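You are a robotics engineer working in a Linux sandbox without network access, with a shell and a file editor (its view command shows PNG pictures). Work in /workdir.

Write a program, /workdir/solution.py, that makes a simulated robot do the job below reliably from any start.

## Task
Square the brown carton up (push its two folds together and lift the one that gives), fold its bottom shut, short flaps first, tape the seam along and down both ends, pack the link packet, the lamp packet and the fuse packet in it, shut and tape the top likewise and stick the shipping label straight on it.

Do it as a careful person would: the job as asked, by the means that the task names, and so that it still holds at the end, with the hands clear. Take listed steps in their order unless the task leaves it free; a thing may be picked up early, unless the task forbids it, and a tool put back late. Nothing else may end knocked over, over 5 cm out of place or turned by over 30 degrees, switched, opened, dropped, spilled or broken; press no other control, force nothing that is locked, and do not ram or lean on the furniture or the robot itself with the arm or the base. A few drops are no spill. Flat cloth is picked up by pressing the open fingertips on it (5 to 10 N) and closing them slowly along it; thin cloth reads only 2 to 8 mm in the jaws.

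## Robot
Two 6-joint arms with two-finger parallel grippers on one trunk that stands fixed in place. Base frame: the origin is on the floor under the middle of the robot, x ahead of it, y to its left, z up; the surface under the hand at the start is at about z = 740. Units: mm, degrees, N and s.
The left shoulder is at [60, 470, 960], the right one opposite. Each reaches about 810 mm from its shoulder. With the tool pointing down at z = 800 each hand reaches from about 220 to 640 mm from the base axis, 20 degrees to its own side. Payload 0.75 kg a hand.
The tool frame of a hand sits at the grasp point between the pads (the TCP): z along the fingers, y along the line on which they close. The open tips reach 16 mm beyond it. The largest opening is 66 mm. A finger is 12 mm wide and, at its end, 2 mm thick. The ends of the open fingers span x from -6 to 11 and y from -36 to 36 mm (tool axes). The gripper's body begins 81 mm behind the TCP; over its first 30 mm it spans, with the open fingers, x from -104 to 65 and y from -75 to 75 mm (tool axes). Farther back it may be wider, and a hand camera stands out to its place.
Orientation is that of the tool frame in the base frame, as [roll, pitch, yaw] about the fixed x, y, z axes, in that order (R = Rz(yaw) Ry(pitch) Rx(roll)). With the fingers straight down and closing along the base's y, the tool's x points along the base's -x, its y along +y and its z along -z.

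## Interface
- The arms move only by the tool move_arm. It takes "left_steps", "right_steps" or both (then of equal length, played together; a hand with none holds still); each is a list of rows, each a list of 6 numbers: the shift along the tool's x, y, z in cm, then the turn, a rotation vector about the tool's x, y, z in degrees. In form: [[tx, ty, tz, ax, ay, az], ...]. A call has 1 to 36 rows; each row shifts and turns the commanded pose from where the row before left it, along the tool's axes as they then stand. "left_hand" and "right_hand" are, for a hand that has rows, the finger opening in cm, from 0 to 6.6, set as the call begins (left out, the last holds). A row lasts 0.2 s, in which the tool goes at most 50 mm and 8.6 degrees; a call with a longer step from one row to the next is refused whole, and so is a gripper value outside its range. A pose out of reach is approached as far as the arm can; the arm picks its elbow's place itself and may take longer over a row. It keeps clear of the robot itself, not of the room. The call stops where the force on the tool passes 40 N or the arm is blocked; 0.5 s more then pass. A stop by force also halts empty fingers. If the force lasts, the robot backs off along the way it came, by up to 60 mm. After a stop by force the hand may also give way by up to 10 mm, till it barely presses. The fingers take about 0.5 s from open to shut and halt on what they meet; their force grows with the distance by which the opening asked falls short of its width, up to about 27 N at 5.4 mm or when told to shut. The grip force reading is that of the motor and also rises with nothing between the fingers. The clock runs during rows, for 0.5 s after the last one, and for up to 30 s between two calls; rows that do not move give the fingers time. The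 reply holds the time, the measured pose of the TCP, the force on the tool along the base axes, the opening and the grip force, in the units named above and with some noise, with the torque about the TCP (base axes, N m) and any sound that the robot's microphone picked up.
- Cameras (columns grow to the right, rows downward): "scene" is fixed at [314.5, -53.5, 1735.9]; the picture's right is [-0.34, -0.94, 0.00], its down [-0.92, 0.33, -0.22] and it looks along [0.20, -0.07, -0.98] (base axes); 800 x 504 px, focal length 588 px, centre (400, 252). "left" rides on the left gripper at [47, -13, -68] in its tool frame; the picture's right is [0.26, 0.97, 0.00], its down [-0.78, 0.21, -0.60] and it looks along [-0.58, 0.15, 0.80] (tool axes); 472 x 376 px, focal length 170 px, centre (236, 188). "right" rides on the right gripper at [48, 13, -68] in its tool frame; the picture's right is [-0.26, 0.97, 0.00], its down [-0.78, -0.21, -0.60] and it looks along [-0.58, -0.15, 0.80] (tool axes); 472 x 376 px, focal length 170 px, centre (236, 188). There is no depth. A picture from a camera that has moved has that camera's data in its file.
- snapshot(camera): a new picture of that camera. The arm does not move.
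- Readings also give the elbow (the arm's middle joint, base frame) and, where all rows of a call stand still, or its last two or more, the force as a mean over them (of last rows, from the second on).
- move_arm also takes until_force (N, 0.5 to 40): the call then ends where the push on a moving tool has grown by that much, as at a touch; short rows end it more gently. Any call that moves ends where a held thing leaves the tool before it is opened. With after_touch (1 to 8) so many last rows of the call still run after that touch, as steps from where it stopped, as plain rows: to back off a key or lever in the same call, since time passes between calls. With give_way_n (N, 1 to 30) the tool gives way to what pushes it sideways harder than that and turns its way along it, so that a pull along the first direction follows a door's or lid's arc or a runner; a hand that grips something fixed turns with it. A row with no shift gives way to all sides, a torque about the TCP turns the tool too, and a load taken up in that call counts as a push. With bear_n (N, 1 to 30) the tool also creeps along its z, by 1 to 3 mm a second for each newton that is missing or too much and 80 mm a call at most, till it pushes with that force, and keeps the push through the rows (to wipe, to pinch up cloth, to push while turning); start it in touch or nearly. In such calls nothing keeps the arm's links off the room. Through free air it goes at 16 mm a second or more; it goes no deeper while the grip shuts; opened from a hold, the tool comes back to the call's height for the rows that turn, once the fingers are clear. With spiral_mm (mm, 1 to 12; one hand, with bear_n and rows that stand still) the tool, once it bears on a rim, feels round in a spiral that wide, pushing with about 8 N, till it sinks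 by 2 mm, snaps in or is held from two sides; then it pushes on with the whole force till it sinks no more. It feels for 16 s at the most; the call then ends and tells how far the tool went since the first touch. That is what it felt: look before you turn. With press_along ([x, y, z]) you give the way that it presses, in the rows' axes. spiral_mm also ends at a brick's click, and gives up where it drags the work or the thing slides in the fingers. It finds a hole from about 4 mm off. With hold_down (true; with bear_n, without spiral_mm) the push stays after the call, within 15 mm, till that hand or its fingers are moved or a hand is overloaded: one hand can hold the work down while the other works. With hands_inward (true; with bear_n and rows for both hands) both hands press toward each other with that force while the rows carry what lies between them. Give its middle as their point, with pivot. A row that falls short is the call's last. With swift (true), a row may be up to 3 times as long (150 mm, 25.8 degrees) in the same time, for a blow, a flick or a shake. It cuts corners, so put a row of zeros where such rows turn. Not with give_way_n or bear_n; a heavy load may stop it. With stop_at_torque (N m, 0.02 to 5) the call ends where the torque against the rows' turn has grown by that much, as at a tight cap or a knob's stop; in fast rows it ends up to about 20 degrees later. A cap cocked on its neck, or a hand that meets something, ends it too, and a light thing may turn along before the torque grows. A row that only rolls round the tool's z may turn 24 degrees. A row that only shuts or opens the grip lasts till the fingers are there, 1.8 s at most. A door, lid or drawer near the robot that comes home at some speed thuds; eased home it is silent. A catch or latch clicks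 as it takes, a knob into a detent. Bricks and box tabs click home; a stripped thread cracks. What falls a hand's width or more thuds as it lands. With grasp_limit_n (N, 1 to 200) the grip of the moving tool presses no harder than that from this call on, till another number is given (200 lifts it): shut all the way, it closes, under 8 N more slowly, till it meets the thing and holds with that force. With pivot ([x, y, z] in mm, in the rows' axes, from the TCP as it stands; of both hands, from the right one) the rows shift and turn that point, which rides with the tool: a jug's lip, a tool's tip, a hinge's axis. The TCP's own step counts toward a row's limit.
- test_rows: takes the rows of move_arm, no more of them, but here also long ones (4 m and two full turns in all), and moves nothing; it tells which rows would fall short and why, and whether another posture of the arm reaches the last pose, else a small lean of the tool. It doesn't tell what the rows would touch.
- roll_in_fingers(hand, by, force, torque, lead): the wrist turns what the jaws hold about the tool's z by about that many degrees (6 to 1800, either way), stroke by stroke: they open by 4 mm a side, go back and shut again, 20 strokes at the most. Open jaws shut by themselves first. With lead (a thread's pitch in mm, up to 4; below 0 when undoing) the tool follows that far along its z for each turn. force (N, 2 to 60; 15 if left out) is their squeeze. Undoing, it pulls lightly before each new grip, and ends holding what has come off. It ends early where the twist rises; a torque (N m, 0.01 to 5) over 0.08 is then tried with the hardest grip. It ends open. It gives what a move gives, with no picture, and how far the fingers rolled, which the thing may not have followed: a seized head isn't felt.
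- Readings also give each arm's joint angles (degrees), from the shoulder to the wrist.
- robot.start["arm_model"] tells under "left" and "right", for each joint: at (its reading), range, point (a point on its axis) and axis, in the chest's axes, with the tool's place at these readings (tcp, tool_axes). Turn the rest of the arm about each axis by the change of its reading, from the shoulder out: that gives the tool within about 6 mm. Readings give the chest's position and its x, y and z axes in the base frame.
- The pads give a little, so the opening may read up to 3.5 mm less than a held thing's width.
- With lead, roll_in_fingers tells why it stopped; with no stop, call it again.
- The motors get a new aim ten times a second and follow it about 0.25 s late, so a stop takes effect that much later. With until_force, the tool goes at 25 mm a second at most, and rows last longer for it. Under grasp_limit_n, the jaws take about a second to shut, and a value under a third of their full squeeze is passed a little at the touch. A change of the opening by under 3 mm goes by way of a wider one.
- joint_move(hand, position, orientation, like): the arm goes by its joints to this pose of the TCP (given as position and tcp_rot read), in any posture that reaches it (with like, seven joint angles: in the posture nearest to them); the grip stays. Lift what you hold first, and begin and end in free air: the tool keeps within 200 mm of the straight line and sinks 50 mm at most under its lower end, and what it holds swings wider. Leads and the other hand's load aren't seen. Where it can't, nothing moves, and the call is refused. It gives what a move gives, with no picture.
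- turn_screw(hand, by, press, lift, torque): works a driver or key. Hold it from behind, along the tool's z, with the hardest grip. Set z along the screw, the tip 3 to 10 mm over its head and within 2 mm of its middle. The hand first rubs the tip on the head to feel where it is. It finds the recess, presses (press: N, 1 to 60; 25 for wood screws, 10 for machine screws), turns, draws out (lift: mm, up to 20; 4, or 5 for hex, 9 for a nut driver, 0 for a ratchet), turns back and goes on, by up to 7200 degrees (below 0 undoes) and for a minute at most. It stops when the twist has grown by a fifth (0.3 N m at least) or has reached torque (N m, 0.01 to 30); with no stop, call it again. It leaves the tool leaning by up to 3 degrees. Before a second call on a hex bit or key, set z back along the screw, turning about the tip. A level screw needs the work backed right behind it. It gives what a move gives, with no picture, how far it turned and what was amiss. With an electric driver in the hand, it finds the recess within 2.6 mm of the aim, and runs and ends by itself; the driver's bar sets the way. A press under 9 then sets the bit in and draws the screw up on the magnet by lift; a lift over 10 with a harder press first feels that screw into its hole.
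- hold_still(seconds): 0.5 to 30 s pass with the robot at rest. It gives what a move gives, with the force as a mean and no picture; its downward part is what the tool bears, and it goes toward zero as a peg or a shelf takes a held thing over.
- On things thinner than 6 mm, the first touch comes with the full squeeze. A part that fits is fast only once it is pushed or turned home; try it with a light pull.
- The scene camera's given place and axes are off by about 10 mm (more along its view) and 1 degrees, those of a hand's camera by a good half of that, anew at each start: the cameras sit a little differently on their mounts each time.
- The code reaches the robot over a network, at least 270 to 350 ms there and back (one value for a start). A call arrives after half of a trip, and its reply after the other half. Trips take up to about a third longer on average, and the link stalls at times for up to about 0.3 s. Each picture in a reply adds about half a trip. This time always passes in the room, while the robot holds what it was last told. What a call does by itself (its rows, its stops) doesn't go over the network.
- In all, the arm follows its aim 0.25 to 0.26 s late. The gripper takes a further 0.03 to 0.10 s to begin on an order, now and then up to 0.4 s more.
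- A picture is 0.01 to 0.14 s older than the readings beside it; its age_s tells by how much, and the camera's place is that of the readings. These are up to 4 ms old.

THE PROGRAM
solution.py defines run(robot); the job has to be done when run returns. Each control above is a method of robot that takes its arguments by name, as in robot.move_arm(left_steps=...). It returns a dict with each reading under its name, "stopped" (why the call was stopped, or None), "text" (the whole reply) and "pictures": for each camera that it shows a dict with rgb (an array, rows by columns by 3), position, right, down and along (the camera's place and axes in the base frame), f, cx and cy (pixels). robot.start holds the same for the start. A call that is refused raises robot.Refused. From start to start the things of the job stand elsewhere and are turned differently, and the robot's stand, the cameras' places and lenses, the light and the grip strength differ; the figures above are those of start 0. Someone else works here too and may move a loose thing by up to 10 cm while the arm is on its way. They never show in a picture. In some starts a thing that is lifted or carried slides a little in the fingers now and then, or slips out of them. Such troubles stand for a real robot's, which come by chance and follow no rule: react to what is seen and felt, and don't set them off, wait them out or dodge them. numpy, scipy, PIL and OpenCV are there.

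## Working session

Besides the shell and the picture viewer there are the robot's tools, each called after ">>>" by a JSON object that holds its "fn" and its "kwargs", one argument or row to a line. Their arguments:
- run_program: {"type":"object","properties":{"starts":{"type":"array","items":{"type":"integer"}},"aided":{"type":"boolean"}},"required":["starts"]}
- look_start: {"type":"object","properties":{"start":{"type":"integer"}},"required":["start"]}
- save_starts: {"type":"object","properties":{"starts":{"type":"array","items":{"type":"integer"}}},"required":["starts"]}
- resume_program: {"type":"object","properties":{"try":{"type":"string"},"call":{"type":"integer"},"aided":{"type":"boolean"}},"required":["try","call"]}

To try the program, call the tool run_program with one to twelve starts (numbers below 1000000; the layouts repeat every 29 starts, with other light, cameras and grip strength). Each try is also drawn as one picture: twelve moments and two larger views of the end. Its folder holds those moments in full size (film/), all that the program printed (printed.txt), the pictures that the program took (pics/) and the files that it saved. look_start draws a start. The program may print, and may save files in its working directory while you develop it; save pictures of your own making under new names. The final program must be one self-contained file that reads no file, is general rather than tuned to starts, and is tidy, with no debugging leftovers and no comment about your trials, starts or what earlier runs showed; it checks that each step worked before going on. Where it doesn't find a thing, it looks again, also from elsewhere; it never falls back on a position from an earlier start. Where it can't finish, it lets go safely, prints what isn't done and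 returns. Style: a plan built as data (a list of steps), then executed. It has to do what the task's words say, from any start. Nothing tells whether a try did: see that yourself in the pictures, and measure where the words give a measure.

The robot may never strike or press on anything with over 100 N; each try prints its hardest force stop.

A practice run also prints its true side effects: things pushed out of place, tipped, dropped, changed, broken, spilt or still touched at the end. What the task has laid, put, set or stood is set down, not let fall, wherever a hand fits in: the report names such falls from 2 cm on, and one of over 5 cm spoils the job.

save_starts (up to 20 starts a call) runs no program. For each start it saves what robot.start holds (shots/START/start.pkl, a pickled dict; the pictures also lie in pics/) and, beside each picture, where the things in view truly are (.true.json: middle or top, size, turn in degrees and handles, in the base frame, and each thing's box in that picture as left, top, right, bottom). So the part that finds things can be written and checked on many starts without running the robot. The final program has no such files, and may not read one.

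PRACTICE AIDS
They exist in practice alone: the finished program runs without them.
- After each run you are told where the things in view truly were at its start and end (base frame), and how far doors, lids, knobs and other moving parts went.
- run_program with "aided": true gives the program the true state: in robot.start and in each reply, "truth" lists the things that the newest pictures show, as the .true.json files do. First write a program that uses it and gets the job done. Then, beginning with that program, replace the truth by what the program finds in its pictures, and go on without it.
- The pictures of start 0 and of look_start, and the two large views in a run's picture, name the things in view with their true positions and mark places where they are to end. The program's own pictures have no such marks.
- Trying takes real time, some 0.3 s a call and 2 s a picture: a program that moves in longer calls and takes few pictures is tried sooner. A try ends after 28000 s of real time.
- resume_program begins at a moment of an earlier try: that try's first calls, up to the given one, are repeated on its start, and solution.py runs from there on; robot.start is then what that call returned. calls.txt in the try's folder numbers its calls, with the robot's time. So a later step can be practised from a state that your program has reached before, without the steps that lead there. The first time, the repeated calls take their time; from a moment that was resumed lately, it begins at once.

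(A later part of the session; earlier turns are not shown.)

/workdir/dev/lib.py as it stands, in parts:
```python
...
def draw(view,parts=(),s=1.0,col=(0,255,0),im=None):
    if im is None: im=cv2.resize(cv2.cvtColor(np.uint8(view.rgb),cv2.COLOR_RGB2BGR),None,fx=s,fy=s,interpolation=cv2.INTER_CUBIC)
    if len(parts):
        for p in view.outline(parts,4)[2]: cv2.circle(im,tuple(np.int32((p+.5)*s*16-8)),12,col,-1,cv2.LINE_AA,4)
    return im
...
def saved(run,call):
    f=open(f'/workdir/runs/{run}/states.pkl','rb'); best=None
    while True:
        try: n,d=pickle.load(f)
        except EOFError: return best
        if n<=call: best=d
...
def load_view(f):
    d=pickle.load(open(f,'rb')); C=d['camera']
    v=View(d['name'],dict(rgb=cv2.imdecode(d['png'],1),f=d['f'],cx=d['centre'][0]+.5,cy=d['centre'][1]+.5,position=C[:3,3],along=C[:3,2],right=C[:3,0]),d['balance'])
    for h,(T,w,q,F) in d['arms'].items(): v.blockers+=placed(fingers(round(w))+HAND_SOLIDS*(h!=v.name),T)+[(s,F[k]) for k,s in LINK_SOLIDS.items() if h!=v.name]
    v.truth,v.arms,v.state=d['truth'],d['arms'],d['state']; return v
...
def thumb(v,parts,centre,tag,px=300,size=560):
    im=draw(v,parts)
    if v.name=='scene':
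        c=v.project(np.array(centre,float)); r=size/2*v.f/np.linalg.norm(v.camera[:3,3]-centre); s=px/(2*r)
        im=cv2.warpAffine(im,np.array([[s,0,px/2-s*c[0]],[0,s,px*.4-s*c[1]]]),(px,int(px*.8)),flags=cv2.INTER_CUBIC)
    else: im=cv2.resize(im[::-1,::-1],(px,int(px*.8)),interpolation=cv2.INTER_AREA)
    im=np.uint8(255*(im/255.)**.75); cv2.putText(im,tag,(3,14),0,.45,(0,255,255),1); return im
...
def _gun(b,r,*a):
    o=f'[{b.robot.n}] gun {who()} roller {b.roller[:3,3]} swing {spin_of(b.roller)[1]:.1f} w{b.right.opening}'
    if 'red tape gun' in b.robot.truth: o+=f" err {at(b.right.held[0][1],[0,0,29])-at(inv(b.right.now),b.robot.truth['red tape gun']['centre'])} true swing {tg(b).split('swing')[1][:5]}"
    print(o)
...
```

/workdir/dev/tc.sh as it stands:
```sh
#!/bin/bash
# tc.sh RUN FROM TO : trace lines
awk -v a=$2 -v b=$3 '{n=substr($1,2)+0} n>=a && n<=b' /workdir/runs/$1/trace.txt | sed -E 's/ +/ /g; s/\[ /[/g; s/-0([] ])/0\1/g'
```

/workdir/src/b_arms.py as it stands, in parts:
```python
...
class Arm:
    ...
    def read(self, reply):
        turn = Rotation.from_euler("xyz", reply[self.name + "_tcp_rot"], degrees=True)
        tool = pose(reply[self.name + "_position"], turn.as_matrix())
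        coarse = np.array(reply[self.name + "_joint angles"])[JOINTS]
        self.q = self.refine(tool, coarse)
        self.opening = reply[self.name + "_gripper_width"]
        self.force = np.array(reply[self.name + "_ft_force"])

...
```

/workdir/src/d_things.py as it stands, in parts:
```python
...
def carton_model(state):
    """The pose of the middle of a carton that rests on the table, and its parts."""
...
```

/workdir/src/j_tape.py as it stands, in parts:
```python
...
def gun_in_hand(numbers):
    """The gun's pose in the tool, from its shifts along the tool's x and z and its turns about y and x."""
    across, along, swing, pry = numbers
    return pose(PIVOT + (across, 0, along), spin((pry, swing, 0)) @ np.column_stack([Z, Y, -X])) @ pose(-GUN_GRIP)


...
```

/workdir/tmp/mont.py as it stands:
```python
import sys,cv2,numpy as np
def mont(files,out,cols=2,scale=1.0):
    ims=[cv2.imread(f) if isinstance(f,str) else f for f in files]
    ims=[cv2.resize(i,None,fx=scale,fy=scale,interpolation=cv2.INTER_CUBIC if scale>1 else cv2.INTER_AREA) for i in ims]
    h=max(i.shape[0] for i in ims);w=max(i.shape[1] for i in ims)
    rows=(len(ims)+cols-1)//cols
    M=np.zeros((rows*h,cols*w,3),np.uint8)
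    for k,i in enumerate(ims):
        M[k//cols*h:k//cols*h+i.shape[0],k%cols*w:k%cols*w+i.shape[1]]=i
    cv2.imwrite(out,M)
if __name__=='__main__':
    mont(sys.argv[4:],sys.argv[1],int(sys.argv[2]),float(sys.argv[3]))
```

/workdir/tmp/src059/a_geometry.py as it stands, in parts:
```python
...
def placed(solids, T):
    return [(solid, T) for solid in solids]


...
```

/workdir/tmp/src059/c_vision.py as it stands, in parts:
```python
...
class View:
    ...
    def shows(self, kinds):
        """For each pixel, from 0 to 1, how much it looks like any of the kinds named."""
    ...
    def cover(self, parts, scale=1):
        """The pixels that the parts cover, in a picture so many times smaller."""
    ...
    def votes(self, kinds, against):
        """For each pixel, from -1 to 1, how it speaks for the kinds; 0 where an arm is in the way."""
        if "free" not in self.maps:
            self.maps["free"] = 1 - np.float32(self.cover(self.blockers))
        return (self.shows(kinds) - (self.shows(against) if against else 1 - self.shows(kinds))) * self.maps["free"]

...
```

```bash
cd /workdir && bash dev/tc.sh 060_start25 467 473;  bash dev/tc.sh 060_start25 503 509; echo; bash dev/tc.sh 060_start26 610 616; bash dev/tc.sh 060_start26 659 667; python - <<'E'
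import sys; sys.path.insert(0,'/workdir/dev')
from lib import *
for r,n in (('060_start26',610),('060_start26',619),('060_start26',659),('060_start26',670),('060_start20',439),('060_start20',483)): print(r,n,saved(r,n)['carton'][[0,1,2,9,10,11,12]])
ims=[]
for r,n in (('060_start25',466),('060_start25',563),('060_start26',609),('060_start26',658)):
    v=load_view(glob.glob(f'/workdir/runs/{r}/v{n:03d}_*.pkl')[0]); ims.append(cv2.resize(draw(v)[::-1,::-1],(378,300)))
cv2.imwrite('/workdir/tmp/m.png',np.hstack(ims))
E
```

```text
[468] recover:18 l [383 -151 851] e[3 0 8] F[0 7 26] w16 
[469] withdraw:449 l [384 -150 854] e[4 0 10] F[0 8 10] w18 r [536 -551 1029] e[1 2 -11] F[6 -2 -4] w22 
[470] withdraw:458 l [352 -140 901] e[-2 3 -14] F[0 -5 -3] w20 
[471] withdraw:458 r [523 -552 1119] e[1 0 -8] F[-9 1 -10] w22 
[472] follow:315 r [470 -541 1001] e[-3 -1 -5] F[9 -3 -3] w22 
[473] put_gun_back:123 r [328 -609 763] e[1 -2 2] F[2 -1 11] w22 
[503] carry:202 l [360 -56 799] e[1 -1 1] F[-3 5 3] w66 r [352 -299 799] e[-3 -1 2] F[2 0 3] w66 
[504] settle:439 r [355 -298 797] e[0 0 0] F[-4 -1 2] w66 
[505] carry:204 l [362 -67 797] e[3 3 0] F[-4 8 2] w66 r [358 -288 796] e[3 -4 -1] F[-4 -4 2] w66 
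[506] carry:206 l [363 -67 797] e[4 3 0] F[0 12 1] w66 r [359 -287 796] e[4 -3 -2] F[-3 -13 2] w66 
[507] carry:207 l [370 -67 795] e[2 4 -2] F[-2 14 2] w66 r [370 -287 797] e[2 -3 -1] F[-1 -13 3] w66 
[508] carry:209 l [368 -67 793] e[0 4 -5] F[-2 4 2] w66 r [371 -288 795] e[3 -3 -3] F[0 -1 3] w66 
[509] carry:210 l [364 -31 865] e[-4 1 -3] F[5 -6 -3] w66 r [367 -325 866] e[-1 0 -2] F[-1 1 -5] w66 

[610] follow:315 r [360 -204 918] e[-2 1 -2] F[-5 -2 -2] w0 
[611] splay:74 r [328 -203 941] e[0 0 -1] F[1 0 -4] w0 
[615] follow:315 l [315 189 996] e[0 -1 2] F[4 -5 1] w66 r [326 -479 984] e[1 1 0] F[6 0 2] w66 
[659] follow:315 r [472 -186 948] e[0 1 1] F[-9 -2 -1] w0 
[660] fold_far:130 r [467 -186 902] e[1 0 1] F[1 0 3] w0 
[661] fold_far:136 l [387 -27 869] e[-1 1 1] F[-3 3 -1] w66 r [436 -188 891] e[2 -3 -6] F[10 2 -2] w0 
[662] fold_far:136 l [387 -28 869] e[0 1 2] F[-3 3 -1] w66 r [409 -190 866] e[1 -5 -10] F[8 2 -3] w0 
[663] fold_far:136 l [387 -28 870] e[0 1 2] F[-4 4 -1] w66 r [397 -191 840] e[0 -6 -6] F[4 -2 15] w0 
[664] fold_far:141 r [398 -191 840] e[0 -6 -6] F[3 -2 15] w0 
[665] follow:315 l [380 -148 1074] e[-2 -1 0] F[-5 6 1] w0 
[667] follow:315 l [326 -146 931] e[0 0 2] F[0 4 2] w0 
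060_start26 610 [ 387.  -175.3  -91.7    1.1    1.2   29.3   15.1]
060_start26 619 [ 352.8 -180.5 -101.6    1.1    1.1   29.3   15.1]
060_start26 659 [ 381.5 -173.4  -91.7   -0.8   66.    45.    61.1]
060_start26 670 [ 327.6 -160.8 -107.1    4.3   75.    54.2   75. ]
060_start20 439 [ 379.3 -175.7  -92.8    1.1   80.   -45.3   80. ]
060_start20 483 [ 380.2 -176.   -92.6    0.8   67.1    0.6   63.2]
```

View /workdir/tmp/m.png

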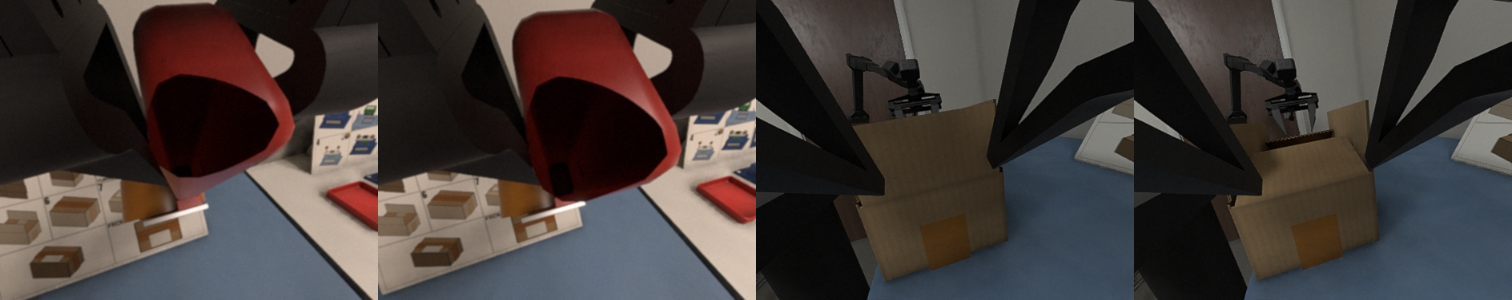

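```bash
cd /workdir && sed -n 1,125p src/c_vision.py
```

```text
# ---------------------------------------------------------------- seeing

# Colours as (log red/green, log blue/green), less those of the blue table: pale end, deep end, spread.
COLOURS = {"table": ((0.0, 0.0), (-0.01, 0.01), 0.15), "grey": ((0.2, -0.21), (0.21, -0.22), 0.12),
           "card": ((0.38, -0.49), (0.43, -0.57), 0.145), "tape": ((0.52, -0.78), (0.66, -1.25), 0.125),
           "fuse": ((0.65, -0.7), (0.77, -0.9), 0.13), "lamp": ((0.35, -1.0), (0.39, -2.0), 0.17),
           "link": ((0.58, 0.13), (0.9, 0.45), 0.22), "red": ((0.85, -0.22), (1.7, -0.42), 0.22)}


def camera_pose(picture):
    return pose(picture["position"], aim(picture["along"], x=np.array(picture["right"])))


def sample(image, pixels):
    pixels = np.clip(np.nan_to_num(pixels, nan=-9), -9, 9999).astype(np.float32)
    return cv2.remap(image, pixels[..., 0], pixels[..., 1], cv2.INTER_LINEAR, borderMode=cv2.BORDER_CONSTANT)


class View:
    """A picture, its camera, and what colour each pixel has."""

    def __init__(self, name, picture, balance=None):
        self.name = name
        self.rgb = picture["rgb"].astype(np.float32)
        self.f, self.centre = picture["f"], np.array([picture["cx"], picture["cy"]]) - 0.5
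        self.size = np.array(self.rgb.shape[1::-1])
        self.given = self.camera = camera_pose(picture)
        self.q, self.blockers, self.maps = None, [], {}
        log = np.log(cv2.GaussianBlur(self.rgb, (0, 0), 0.7) + 4)
        tone = np.dstack([log[..., 0] - log[..., 1], log[..., 2] - log[..., 1], log.max(2)])
        self.balance = np.array([-0.16, 0.15, 4.65]) if balance is None else balance
        for spread in (0.16, 0.08, 0.05):
            blue = (np.linalg.norm(tone[..., :2] - self.balance[:2], axis=2) < spread) & (tone[..., 2] > 3.9)
            if blue.sum() > 3000:
                self.balance = np.median(tone[blue], 0)
        self.tone = (tone - self.balance).astype(np.float32)

    def shows(self, kinds):
        """For each pixel, from 0 to 1, how much it looks like any of the kinds named."""
        if kinds not in self.maps:
            light = self.tone[..., 2]
            if " " in kinds:
                value = np.max([self.shows(kind) for kind in kinds.split()], 0)
            elif kinds == "white":
                value = self.shows("grey") * np.clip((light - 0.1) / 0.15, 0, 1)
            elif kinds == "dark":
                value = np.clip((-light - 0.35) / 0.2, 0, 1) * (1 - self.shows("card tape link"))
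            else:
                pale, deep, spread = map(np.float32, COLOURS[kinds])
                colour, run = self.tone[..., :2] - pale, deep - pale
                off = np.linalg.norm(colour - np.clip(colour @ run / (run @ run), 0, 1)[..., None] * run, axis=2)
                value = np.clip(2.5 - 2 * off / spread, 0, 1) * np.clip((light + 1.7) / 0.3, 0, 1)
            self.maps[kinds] = value.astype(np.float32)
        return self.maps[kinds]

    def project(self, points, camera=None):
        p = at(inv(self.camera if camera is None else camera), points)
        return p[..., :2] / np.maximum(p[..., 2:], 1e-3) * self.f + self.centre

    def rays(self, pixels):
        flat = np.column_stack([(pixels - self.centre) / self.f, np.ones(len(pixels))])
        return unit(flat) @ self.camera[:3, :3].T

    def holds(self, pixels, margin=3):
        return ((pixels > margin) & (pixels < self.size - 1 - margin)).all(-1)

    def cover(self, parts, scale=1):
        """The pixels that the parts cover, in a picture so many times smaller."""
        mask, back = np.zeros(self.size[::-1] // scale, np.uint8), inv(self.camera)
        for solid, T in parts:
            points = at(back @ T, solid.points)
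            if points[:, 2].min() < 15:
                points = at(back @ T, solid.skin)
                points = points[points[:, 2] > 15]
            if len(points) > 2:
                pixels = (points[:, :2] / points[:, 2:] * self.f + self.centre + 0.5) / scale - 0.5
                cv2.fillConvexPoly(mask, cv2.convexHull(np.int32(pixels * 16)), 1, shift=4)
        return mask

    def votes(self, kinds, against):
        """For each pixel, from -1 to 1, how it speaks for the kinds; 0 where an arm is in the way."""
        if "free" not in self.maps:
            self.maps["free"] = 1 - np.float32(self.cover(self.blockers))
        return (self.shows(kinds) - (self.shows(against) if against else 1 - self.shows(kinds))) * self.maps["free"]

    def outline(self, parts, spacing=5.0):
        """Points on the outline of the parts: part index, place on it, pixel and outward normal."""
        eye, rows = self.camera[:3, 3], [np.zeros((0, 13))]
        for i, (solid, T) in enumerate(parts):
            for a, b in solid.outline(at(inv(T), eye)):
                n = max(1, int(np.linalg.norm(b - a) / spacing))
                local = a + (b - a) * ((np.arange(n) + 0.5) / n)[:, None]
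                inner = local + 0.01 * (solid.points.mean(0) - local)
                rows.append(np.column_stack([np.full(n, i), local, at(T, local),
                                             at(T, local + unit(b - a)), at(T, inner)]))
        rows = np.vstack(rows)
        rows = rows[self.holds(self.project(rows[:, 4:7]))]
        pixel, onward, inner = (self.project(rows[:, k:k + 3]) for k in (4, 7, 10))
        normal = unit(onward - pixel)[:, ::-1] * (1, -1)
        normal *= -np.sign(((inner - pixel) * normal).sum(1))[:, None]
        clear = np.ones(len(rows), bool)
        for out in (0.3, 3.0):
            clear &= np.isinf(cast(parts, eye, self.rays(pixel + out * normal)))
        if self.blockers:
            away = np.linalg.norm(rows[:, 4:7] - eye, axis=1)
            for out in (-4.0, 4.0):
                clear &= cast(self.blockers, eye, self.rays(pixel + out * normal)) > away
        return rows[clear, 0].astype(int), rows[clear, 1:4], pixel[clear], normal[clear]

    def marks(self, parts, inside, outside, reach, spacing=5.0):
        """Where the outline is really seen, within reach pixels: like outline, with the share found."""
        index, local, pixel, normal = self.outline(parts, spacing)
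        if not len(index):
            return index, local, pixel, normal, 0
        along = np.arange(-reach - 4, reach + 4.1, 0.5)
        line = pixel[:, None] + along[None, :, None] * normal[:, None]
        own = sample(self.shows(inside), line)
        other = sample(self.shows(outside) if outside else 1 - self.shows(inside), line)
        k = np.arange(8, len(along) - 8)
        step = np.mean([other[:, k + j] - other[:, k - j] for j in range(1, 7)], 0)
        score = np.minimum(step, np.max([own[:, k - j] for j in range(3, 9)], 0)) - 0.15 * abs(along[k]) / reach
        shift, found = along[k[score.argmax(1)]], score.max(1) > 0.45
        for _ in range(2):
            strip = sample(self.rgb, pixel[:, None] + (shift[:, None] + np.arange(-2.5, 2.6, 0.5))[..., None] * normal[:, None])
            if inside != "white":
```

```bash
cd /workdir && sed -n 125,222p src/c_vision.py; cat > tmp/t_c.py <<'E'
import sys; sys.path.insert(0,'/workdir/dev')
from lib import *
ims=[]
for a in sys.argv[1:]:
    r,n=a.split(':'); n=int(n); s=saved(r,n+1)['carton']
    for k in range(n-2,n+1):
        for f in glob.glob(f'/workdir/runs/{r}/v{k:03d}_*.pkl'):
            v=load_view(f); ims.append(thumb(v,carton_model(s)[1],np.r_[s[:2],850],f'{r} {k}',400,420))
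mont(ims,'/workdir/tmp/m.png',3)
E
python tmp/t_c.py 060_start26:609 060_start20:436
```

```text
            if inside != "white":
                strip = strip - strip.mean(2, keepdims=True)
            change = strip[:, -1:] - strip[:, :1]
            share = ((strip - strip[:, :1]) * change).sum(2) / ((change ** 2).sum(2) + 1e-3)
            shift = shift + np.clip(2.75 - 0.5 * share.sum(1), -1, 1)
        seen = pixel + shift[:, None] * normal
        found &= self.holds(seen)
        return index[found], local[found], seen[found], normal[found], len(found)


def misses(view, poses, marks, camera=None):
    """Pixels by which the marked outline points miss where they were seen."""
    index, local, seen, normal, _ = marks
    T = np.asarray(poses)[index]
    points = np.einsum("nij,nj->ni", T[:, :3, :3], local) + T[:, :3, 3]
    return ((view.project(points, camera) - seen) * normal).sum(1)


def robust(residual, x, scale, rounds=4):
    """Gauss-Newton steps on pixel misses that heed outliers little; x is in units of its spread."""
    for _ in range(rounds):
        miss = residual(x)
        J = np.column_stack([(residual(x + 1e-3 * e) - miss) * 1e3 for e in np.eye(len(x))])
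        weight = 0.15 / scale ** 2 / (1 + (miss / scale) ** 2)
        x = x - np.linalg.solve(J.T @ (J * weight[:, None]) + np.eye(len(x)), J.T @ (weight * miss) + x)
    return x


def fit(views, build, guess, spread, inside, outside="table", reaches=(8, 5, 3)):
    """Fit a model's numbers to its outline; gives the share of the outline that agrees, and them."""
    guess, spread = np.asarray(guess, float), np.asarray(spread, float)
    x = np.zeros(len(guess))
    for reach in reaches:
        marks = [view.marks(build(guess + x * spread), inside, outside, reach) for view in views]

        def residual(x, marks=marks):
            poses = [T for _, T in build(guess + x * spread)]
            return np.concatenate([misses(view, poses, m) for view, m in zip(views, marks)])
        x = robust(residual, x, reach / 4, 3)
    return (abs(residual(x)) < 1.5).sum() / max(40, sum(m[-1] for m in marks)), guess + x * spread


def best_fit(views, build, guesses, *how):
    return max((fit(views, build, guess, *how) for guess in guesses), key=lambda found: found[0])


def climb(score, guess, spread):
    """The numbers near a guess that score best."""
    guess, spread = np.asarray(guess, float), np.asarray(spread, float)
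    x, best = np.zeros(len(guess)), score(guess)
    for step in (1.0, 1.0, 0.5, 0.5, 0.25, 0.25, 0.12, 0.12):
        for move in np.eye(len(x))[spread > 0] * step:
            for way in (move, -move):
                while (tried := score(guess + (x + way) * spread) - 0.002 * abs(x + way).sum()) > best:
                    x, best = x + way, tried
    return guess + x * spread


def align(views, build, guess, spread, inside, outside):
    """Bring a model's numbers near their true values by what it covers in the pictures."""
    votes = [cv2.resize(view.votes(inside, outside), view.size // 2, interpolation=cv2.INTER_AREA)
             / (view.cover(build(guess), 2).sum() + 200.0) for view in views]

    def score(numbers):
        parts = build(numbers)
        return sum(vote[view.cover(parts, 2) > 0].sum() for view, vote in zip(views, votes))

    return climb(score, guess, spread)


def search(views, kinds, height, shape, yaws, area, against="table"):
    """Places and turns on the table at which a flat shape, given as polygons, fits a colour: the best first."""
    cell = 4.0
    xs, ys = np.arange(*area[0], cell), np.arange(*area[1], cell)
    grid = np.stack(np.broadcast_arrays(xs[None, :], ys[:, None], TABLE + height), -1)
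    votes = np.array([sample(view.votes(kinds, against), view.project(grid)) for view in views])
    evidence = (votes.sum(0) / np.maximum(abs(votes).sum(0), 1)).astype(np.float32)
    half = int(max(np.linalg.norm(p, axis=1).max() for p in shape) / cell) + 5
    scores = []
    for yaw in yaws:
        stamp = np.zeros((2 * half + 1, 2 * half + 1), np.float32)
        for polygon in shape:
            cv2.fillPoly(stamp, [np.int32((polygon @ spin(Z * yaw)[:2, :2].T / cell + half) * 16)], 1, shift=4)
        rim = cv2.dilate(stamp, np.ones((7, 7))) - stamp
        scores.append(cv2.filter2D(evidence, -1, 0.6 * stamp / stamp.sum() - 0.4 * rim / rim.sum(),
                                   borderType=cv2.BORDER_CONSTANT))
    scores, found = np.array(scores), []
    for _ in range(3):
        turn, row, column = np.unravel_index(scores.argmax(), scores.shape)
        found.append(np.array([xs[column], ys[row], yaws[turn]]))
        scores[:, np.linalg.norm(grid - grid[row, column], axis=2) < 70] = -1
    return found


def oblong(xs, ys):
    return np.array([(xs[0], ys[0]), (xs[1], ys[0]), (xs[1], ys[1]), (xs[0], ys[1])], float)
```

View /workdir/tmp/m.png

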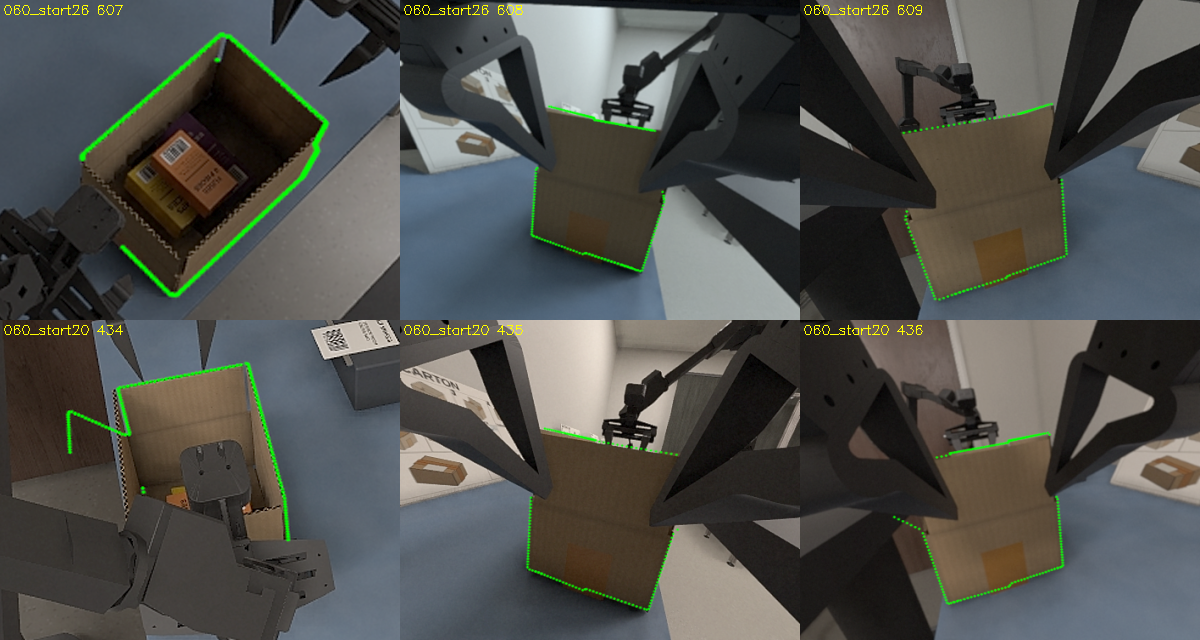

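```bash
cd /workdir && grep -h "loc fold_shorts" runs/05[5-9]*/log.txt | sed -E 's/.*\] ([0-9.]+) err.* fl /\1 /; s/\. / /g; s/\.\]/]/g; s/ +/ /g' | tr '\n' ';'; echo; sed -n 1,75p src/d_things.py; cat > tmp/t_red.py <<'E'
import sys; sys.path.insert(0,'/workdir/dev')
from lib import *
o=[]
for d in sorted(glob.glob('/workdir/runs/05[89]*'))+['/workdir/runs/060_start25']:
    L=[(int(m[1]),float(m[2]),float(m[4] or 99)) for m in re.finditer(r'\[(\d+)\] gun _gun.*? swing (\S+) w21\S+( err .* true swing +([-\d.]+))?',open(d+'/log.txt').read())]
    if '060' in d: L+=[(n,99,99) for n in (466,563,690)]
    for n,s,t in L:
        v=load_view(f'{d}/v{n:03d}_right.pkl')
        if t<-6 or t>50 or abs(s-t)>3: o.append((t,s,int(v.shows('red')[100:,150:330].sum()/100)))
print(sorted(o))
E
python tmp/t_red.py
```

```text
0.87 [0 0 0 0] [ 1 -1];0.7 [ 0 0 0 -0] [0 0];0.74 [ 0 0 1 -0] [1 0];0.82 [0 0 0 0] [0 1];0.75 [0 0 1 0] [1 1];0.79 [ 0 -0 0 0] [1 1];0.72 [ 0 -0 1 0] [ 1 -3];0.78 [0 0 0 0] [0 0];0.73 [0 0 1 0] [2 1];0.74 [90 90 90 90] [90 90] !-2.4,1.9;0.8 [0 0 0 1] [0 0];0.91 [52 88 52 90] [90 90];0.81 [0 0 0 0] [1 1];0.81 [0 0 0 0] [0 1];0.77 [0 0 0 0] [ 0 -1];0.64 [0 0 1 0] [0 1];0.73 [90 90 90 90] [90 90] !-2.4,2.0;0.69 [90 90 90 90] [90 90] !-2.2,2.3;0.85 [0 0 0 0] [ 0 -0];0.7 [0 0 1 0] [1 0];0.74 [90 90 90 90] [90 90] !-2.2,2.6;0.76 [0 0 0 0] [-0 1];0.73 [1 0 1 0] [ 1 -0];0.78 [0 0 0 0] [ 0 -0];0.76 [0 0 0 0] [ 1 -2];0.77 [90 90 90 90] [90 90] !-2.4,2.2;0.86 [0 0 0 1] [-0 0];0.81 [0 0 0 0] [ 0 -1];0.8 [0 0 0 0] [0 1];0.93 [90 90 90 90] [90 90];0.61 [0 0 1 0] [ 1 19];0.47 [ 0 0 -2 0] [19 20];0.61 [-1 0 -1 0] [-1 -1];0.59 [52 88 52 88] [90 66] !-2.2,2.6;0.71 [90 90 90 90] [90 90] !-2.5,1.9;0.75 [0 0 0 0] [ 1 -1];0.8 [0 0 0 0] [-0 1];0.79 [0 0 0 1] [0 0];0.7 [1 0 1 0] [2 0];0.78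 [0 0 0 0] [1 1];0.75 [1 0 0 0] [ 2 -2];0.8 [0 0 0 0] [0 1];0.65 [0 0 1 0] [ 2 -2];0.81 [0 0 0 0] [1 1];0.69 [1 0 0 0] [ 1 -3];0.85 [0 0 0 0] [ 0 -0];0.62 [1 0 0 0] [1 0];0.83 [0 0 0 0] [ 1 -0];0.73 [1 0 1 0] [1 0];0.71 [90 90 90 90] [90 90] !-2.2,2.6;0.85 [0 0 0 1] [-0 0];0.72 [1 0 0 0] [ 2 -0];0.82 [0 0 0 0] [-0 1];0.68 [1 0 1 0] [1 0];0.74 [0 0 0 1] [ 1 -1];0.66 [0 0 1 0] [1 1];
# ---------------------------------------------------------------- the things

LONG, WIDE, CARD, FLAP = 200.0, 140.0, 3.5, 71.5     # the carton's inner size, board and flaps
WALLS = (("front", LONG, 48.0), ("right", WIDE, 44.0), ("back", LONG, 48.0), ("left", WIDE, 44.0))
WALL_SOLIDS = [block((0, length), (-half, half), (-CARD, 0)) for _, length, half in WALLS]
FLAP_SOLIDS = {end: [block((3, length - 3), (0, end * FLAP), (-CARD, 0)) for _, length, _ in WALLS]
               for end in (-1, 1)}
FLAT_SKEW = 2.2
FLAT_SHAPE = [oblong((-170, 170), (-119, 119))]
PACKETS = {"link": (50.0, 110.0, 35.0), "lamp": (52.0, 85.0, 38.0), "fuse": (45.0, 85.0, 30.0)}
PACKET_SOLIDS = {name: block((-w / 2, w / 2), (-l / 2, l / 2), (0, h)) for name, (w, l, h) in PACKETS.items()}
TABLE_SOLID = block((0, 1000), (-1000, 0), (-0.01, 0))
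HOLLOW = block((-101, 101), (-44, 44), (-71, 71))
# The gun lies on its side plate: x toward its head, z up.
HANDLE = Solid([(x, -17 + a * y, 29 + b * z) for x in (-152, -27) for y, z in ((11, 12), (8, 15))
                for a, b in itertools.product((1, -1), repeat=2)])
TAPE_ROLL, ROLLER = disc(35, 5, 57, (6, 54)), disc(143, -51, 11, (6, 54), 12)
PLATE = Solid([(x, y, z) for z in (0, 5)
               for x, y in ((-42, 21), (69, 20), (149, -51), (144, -59), (0, -40), (-42, -30))])
GUN = [HANDLE, TAPE_ROLL, ROLLER, PLATE]
# The label on its feeder: x along the label, away from the end that stands out.
FEEDER_TOP = 75.0
LABEL, FEEDER = block((-50, 50), (-30, 30), (-0.3, 0.3)), block((-28, 92), (-60, 60), (-FEEDER_TOP, -0.5))


def carton_parts(T, skew=FLAT_SKEW, bottom=(0, 0, 0, 0), top=(0, 0, 0, 0)):
    """Walls, bottom flaps and top flaps. T lies on the front wall's outer face, y toward the top."""
    hinge, walls = T @ pose((-LONG / 2, 0, CARD)), []
    for (_, length, _), bend in zip(WALLS, (skew, 180 - skew) * 2):
        walls.append(hinge)
        hinge = hinge @ pose(X * length, spin(-Y * bend))
    parts = list(zip(WALL_SOLIDS, walls))
    for end, angles in ((-1, bottom), (1, top)):
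        parts += [(solid, wall @ pose(Y * end * half, spin(X * end * angle)))
                  for solid, wall, (_, _, half), angle in zip(FLAP_SOLIDS[end], walls, WALLS, angles)]
    return parts


# A carton's state: where its middle is, its yaw, its roll about its length, its skew, its flaps.
PLACE, ROLL, SKEW, FLAPS = slice(0, 3), 3, 4, {-1: slice(5, 9), 1: slice(9, 13)}


def carton_model(state):
    """The pose of the middle of a carton that rests on the table, and its parts."""
    skew = np.radians(state[SKEW])
    middle = on_table(*state[PLACE]) @ pose(R=spin(X * state[ROLL]))
    corner = pose((-WIDE / 2 * np.cos(skew), 0, -CARD - WIDE / 2 * np.sin(skew)))
    parts = carton_parts(middle @ corner, state[SKEW], state[FLAPS[-1]], state[FLAPS[1]])
    lift = pose(Z * (TABLE - min(at(T, solid.points)[:, 2].min() for solid, T in parts)))
    return lift @ middle, [(solid, lift @ T) for solid, T in parts]


def carton_shape(state):
    """The carton's parts with its hollow filled in when it stands, as that is too dark to see through."""
    middle, parts = carton_model(state)
    return parts + [(HOLLOW, middle)] * bool(abs(state[ROLL]) > 45)


FLAT_PARTS = carton_parts(pose(-WIDE / 2 * X))


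def flat_parts(place):
    T = on_table(*place)
    return [(solid, T @ part) for solid, part in FLAT_PARTS]


def flat_state(place):
    return np.r_[place, 0, FLAT_SKEW, np.zeros(8)]


def with_flaps(state, end, angle):
    """The state with one end's long flaps at an angle and its short ones folded in."""
    state = state.copy()
    state[FLAPS[end]] = angle, max(angle, 75), angle, max(angle, 75)
    return state
[(-28.0, -26.4, 192), (-27.0, -26.8, 210), (-27.0, -25.1, 206), (-25.0, -25.6, 114), (-25.0, -25.6, 116), (-23.0, -22.8, 110), (-22.0, -22.4, 109), (-19.0, -19.1, 157), (-18.0, -21.3, 203), (-18.0, -19.2, 198), (-18.0, -18.4, 194), (-18.0, -18.4, 210), (-17.0, -19.7, 208), (-17.0, -19.5, 210), (-17.0, -19.5, 212), (-17.0, -19.3, 198), (-17.0, -19.2, 139), (-17.0, -18.2, 101), (-17.0, -18.2, 101), (-16.0, -19.8, 131), (-16.0, -18.5, 129), (-16.0, -18.2, 129), (-16.0, -18.1, 130), (-16.0, -17.8, 99), (-15.0, -19.3, 105), (-15.0, -19.2, 106), (-14.0, -14.8, 141), (-14.0, -14.7, 137), (-13.0, -14.0, 111), (-13.0, -13.6, 114), (-12.0, -12.9, 115), (-4.8, -9.7, 212), (-4.0, -10.2, 204), (-3.6, -7.8, 91), (-2.5, -5.6, 89), (-0.8, -4.2, 89), (-0.5, -3.8, 184), (1.3, -3.2, 151), (4.3, 0.4, 79), (6.9, -2.2, 137), (11.3, 0.7, 127), (28.2, 22.3, 121), (99.0, -17.1, 204), (99.0, -15.5, 191), (99.0, -4.2, 165), (99.0, -1.9, 171), (99.0, -1.7, 212), (99.0, -1.3, 187), (99.0, 1.8, 157), (99.0, 2.1, 180), (99.0, 2.3, 182), (99, 99, 161), (99, 99, 174), (99, 99, 175)]
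```

```bash
cd /workdir && cat > tmp/t_gg.py <<'E'
import sys; sys.path.insert(0,'/workdir/dev')
from lib import *
ims=[]
for n in (464,466,563,690,869,871):
    view=load_view(f'/workdir/runs/060_start25/v{n:03d}_right.pkl'); now=view.arms['right'][0]
    view.blockers = []
    orange, red = view.shows("tape") + view.votes("tape card", None), view.votes("red", None)
    parts=lambda numbers: placed(GUN, now @ gun_in_hand(numbers))
    def merit(numbers):
        handle, roll, _, plate = (view.cover([part]) > 0 for part in parts(numbers))
        return orange[roll & ~plate & ~handle].sum() + 0.3 * red[handle].sum()
    for alongs,acr in (((5,),(0,)),((-10,-2,5),(-6,0,6))):
        guess = max(((c, a, swing, 0) for swing in range(-36, 36) for a in alongs for c in acr), key=merit)
        view.blockers = parts(guess)[3:]
        share, numbers = fit([view], lambda p: parts(p)[:2], guess, (1, 3, 3, 1.5), "red tape card", None, (8, 5, 4))
        print(n,guess,round(merit(guess)),round(share,2),numbers)
        if len(alongs)==1: im=draw(view,parts(numbers))
        else: im=draw(view,parts(numbers),col=(255,255,0),im=im)
    ims.append(im[::-1,::-1][:320,90:400].copy())
mont(ims,'/workdir/tmp/m.png',3)
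E
python tmp/t_gg.py
```

```text
464 (0, 5, -6, 0) 1157 0.12 [ 0.   4.  -4.2  0.5]
464 (-6, -2, -8, 0) 3455 0.12 [ -6.4  -1.9 -10.5  -0.1]
466 (0, 5, -3, 0) 1494 0.08 [ 0.   4.4 -2.7  0.6]
466 (-6, -2, -7, 0) 3148 0.11 [-5.7 -1.6 -7.3 -0.3]
563 (0, 5, -6, 0) 1188 0.08 [ 0.1  5.3 -4.9  0.7]
563 (-6, -2, -8, 0) 2382 0.09 [ -6.1  -2.3 -10.8  -0.3]
690 (0, 5, -7, 0) 1959 0.09 [ 0.2  4.9 -8.   0.5]
690 (-6, -2, -8, 0) 2701 0.08 [-6.1 -1.6 -9.  -0.3]
869 (0, 5, -15, 0) 5643 0.21 [ -0.5   3.6 -15.5   0.1]
869 (0, 5, -15, 0) 5643 0.21 [ -0.5   3.6 -15.5   0.1]
871 (0, 5, -3, 0) 9376 0.45 [-1.2  4.1 -1.9  0.2]
871 (0, 5, -3, 0) 9376 0.45 [-1.2  4.1 -1.9  0.2]
```

View /workdir/tmp/m.png

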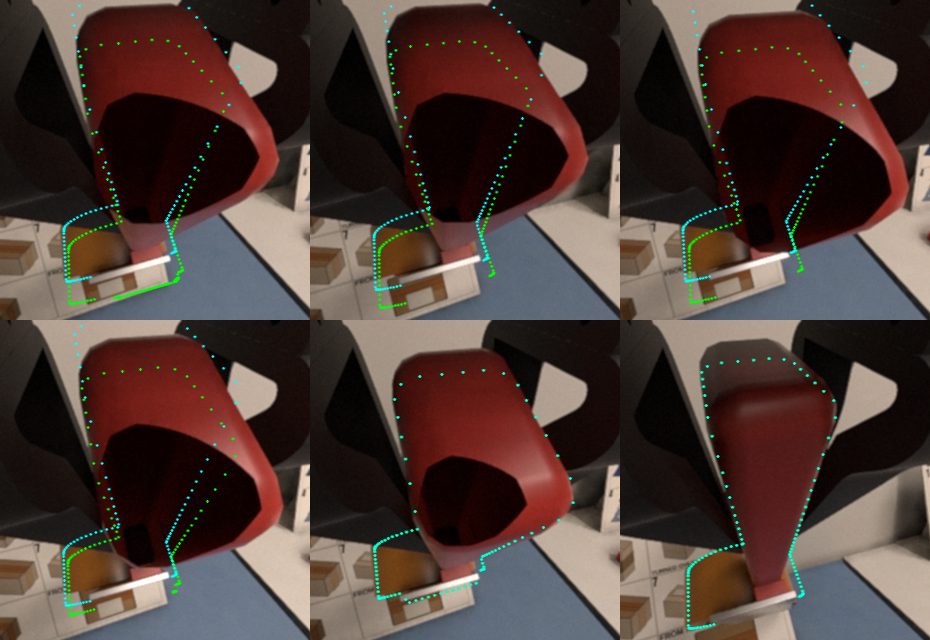

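```bash
cd /workdir && cp -r src tmp/src060 && cat dev/ed.py && cat > tmp/t_gg.py <<'E'
import sys; sys.path.insert(0,'/workdir/dev')
from lib import *
from multiprocessing import Pool
def one(a):
    d,n,s,t=a
    view=load_view(f'{d}/v{n:03d}_right.pkl'); now=view.arms['right'][0]
    view.blockers = []
    view.maps["red"] = np.maximum(view.shows("red"), (view.tone[..., 0] > 0.75) & (view.tone[..., 2] < -1.3))
    orange, red = view.shows("tape") + view.votes("tape card", None), view.votes("red", None)
    parts=lambda numbers: placed(GUN, now @ gun_in_hand(numbers))
    def merit(numbers):
        handle, roll, _, plate = (view.cover([part]) > 0 for part in parts(numbers))
        return orange[roll & ~plate & ~handle].sum() + 0.3 * red[handle].sum()
    guess = max(((0, 5, swing, 0) for swing in range(-36, 36)), key=merit)
    view.blockers = parts(guess)[3:]
    share, numbers = fit([view], lambda p: parts(p)[:2], guess, (1, 3, 3, 1.5), "red tape card", None, (8, 5, 4))
    return d[14:],n,s,t,round(numbers[2],1),round(share,2)
J=[]
for d in sorted(glob.glob('/workdir/runs/05[89]*')+glob.glob('/workdir/runs/060*')):
    J+=[(d,int(m[1]),float(m[2]),float(m[4] or 99)) for m in re.finditer(r'\[(\d+)\] gun _gun.*? swing (\S+) w21\S+( err .* true swing +([-\d.]+))?',open(d+'/log.txt').read())]
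J+=[('/workdir/runs/060_start25',n,99,99) for n in (466,563,690)]
R=Pool(4).map(one,J); print(len(R))
for r in R:
    if abs(r[2]-r[4])>1.5 or r[5]<.22 or (r[3]<90 and abs(r[3]-r[4])>4.5): print(*r)
E
python tmp/t_gg.py; nproc
```

```text
def sub(f,a,b,n=1):
    f='/workdir/'+(f if '/' in f else [g for g in __import__('glob').glob('src/'+f+'*')][0])
    s=open(f).read(); assert s.count(a)>=1,(f,a); assert n==0 or s.count(a)==1,('many',f,a); open(f,'w').write(s.replace(a,b))
276
058_start10 195 -4.2 -0.8 -0.6 0.44
058_start10 450 -5.6 -2.5 -3.0 0.49
058_start10 552 -7.8 -3.6 -3.2 0.37
058_start10 558 1.8 2.2 3.4 0.33
058_start15 255 -3.2 1.3 0.7 0.53
058_start15 257 -2.2 6.9 6.7 0.49
058_start15 259 0.7 11.3 11.6 0.46
058_start15 261 27.0 28.5 31.2 0.56
058_start15 263 22.3 28.2 31.2 0.44
058_start16 235 -7.8 -4.8 -6.0 0.29
058_start16 487 -6.0 -3.7 -3.4 0.51
058_start16 550 -7.1 -4.2 -4.4 0.49
058_start17 238 -19.3 -17.0 -17.5 0.36
058_start17 240 -3.8 -0.5 1.3 0.24
058_start17 482 -19.7 -17.0 -17.8 0.33
058_start17 484 -2.2 0.3 0.1 0.43
058_start17 642 -19.5 -17.0 -17.9 0.36
058_start17 644 -2.1 0.7 1.0 0.3
058_start17 648 -2.2 0.6 1.2 0.4
058_start18 176 -19.3 -15.0 -16.1 0.38
058_start18 178 2.7 5.1 4.5 0.48
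058_start18 433 -19.2 -15.0 -16.2 0.39
058_start18 439 3.9 4.3 8.1 0.26
058_start29 235 0.4 4.3 4.1 0.44
058_start29 239 2.8 5.1 4.7 0.52
058_start29 489 0.0 3.0 2.8 0.44
058_start29 550 -1.3 1.6 1.6 0.45
058_start34 265 1.4 2.2 0.4 0.2
058_start4 240 -10.2 -4.0 -6.5 0.41
058_start4 324 -1.1 1.3 1.0 0.53
058_start4 582 -9.7 -4.8 -5.5 0.47
058_start4 685 2.2 2.5 0.6 0.44
058_start7 226 -21.3 -18.0 -18.4 0.38
058_start7 228 6.8 4.8 5.2 0.43
059_start4 286 -1.5 -2.1 -3.5 0.48
060_start20 531 -3.8 99.0 -3.8 0.21
060_start21 192 -26.7 99.0 -18.2 0.08
060_start21 194 7.4 99.0 7.2 0.17
060_start21 442 -27.4 99.0 -18.1 0.02
060_start21 444 8.4 99.0 8.4 0.19
060_start21 449 6.3 99.0 4.9 0.19
060_start21 549 -26.2 99.0 -18.8 0.15
060_start23 234 3.2 99.0 -1.0 0.38
060_start25 464 -4.2 99.0 -15.2 0.2
060_start25 869 -15.5 99.0 -15.5 0.21
060_start26 245 4.3 99.0 1.4 0.6
060_start26 336 4.5 99.0 1.5 0.49
060_start27 220 -11.4 99.0 -19.8 0.42
060_start27 506 -7.5 99.0 -21.7 0.35
060_start27 508 -7.3 99.0 -12.9 0.36
060_start25 466 99 99 -15.1 0.22
060_start25 563 99 99 -18.4 0.24
060_start25 690 99 99 -18.0 0.28
2
```

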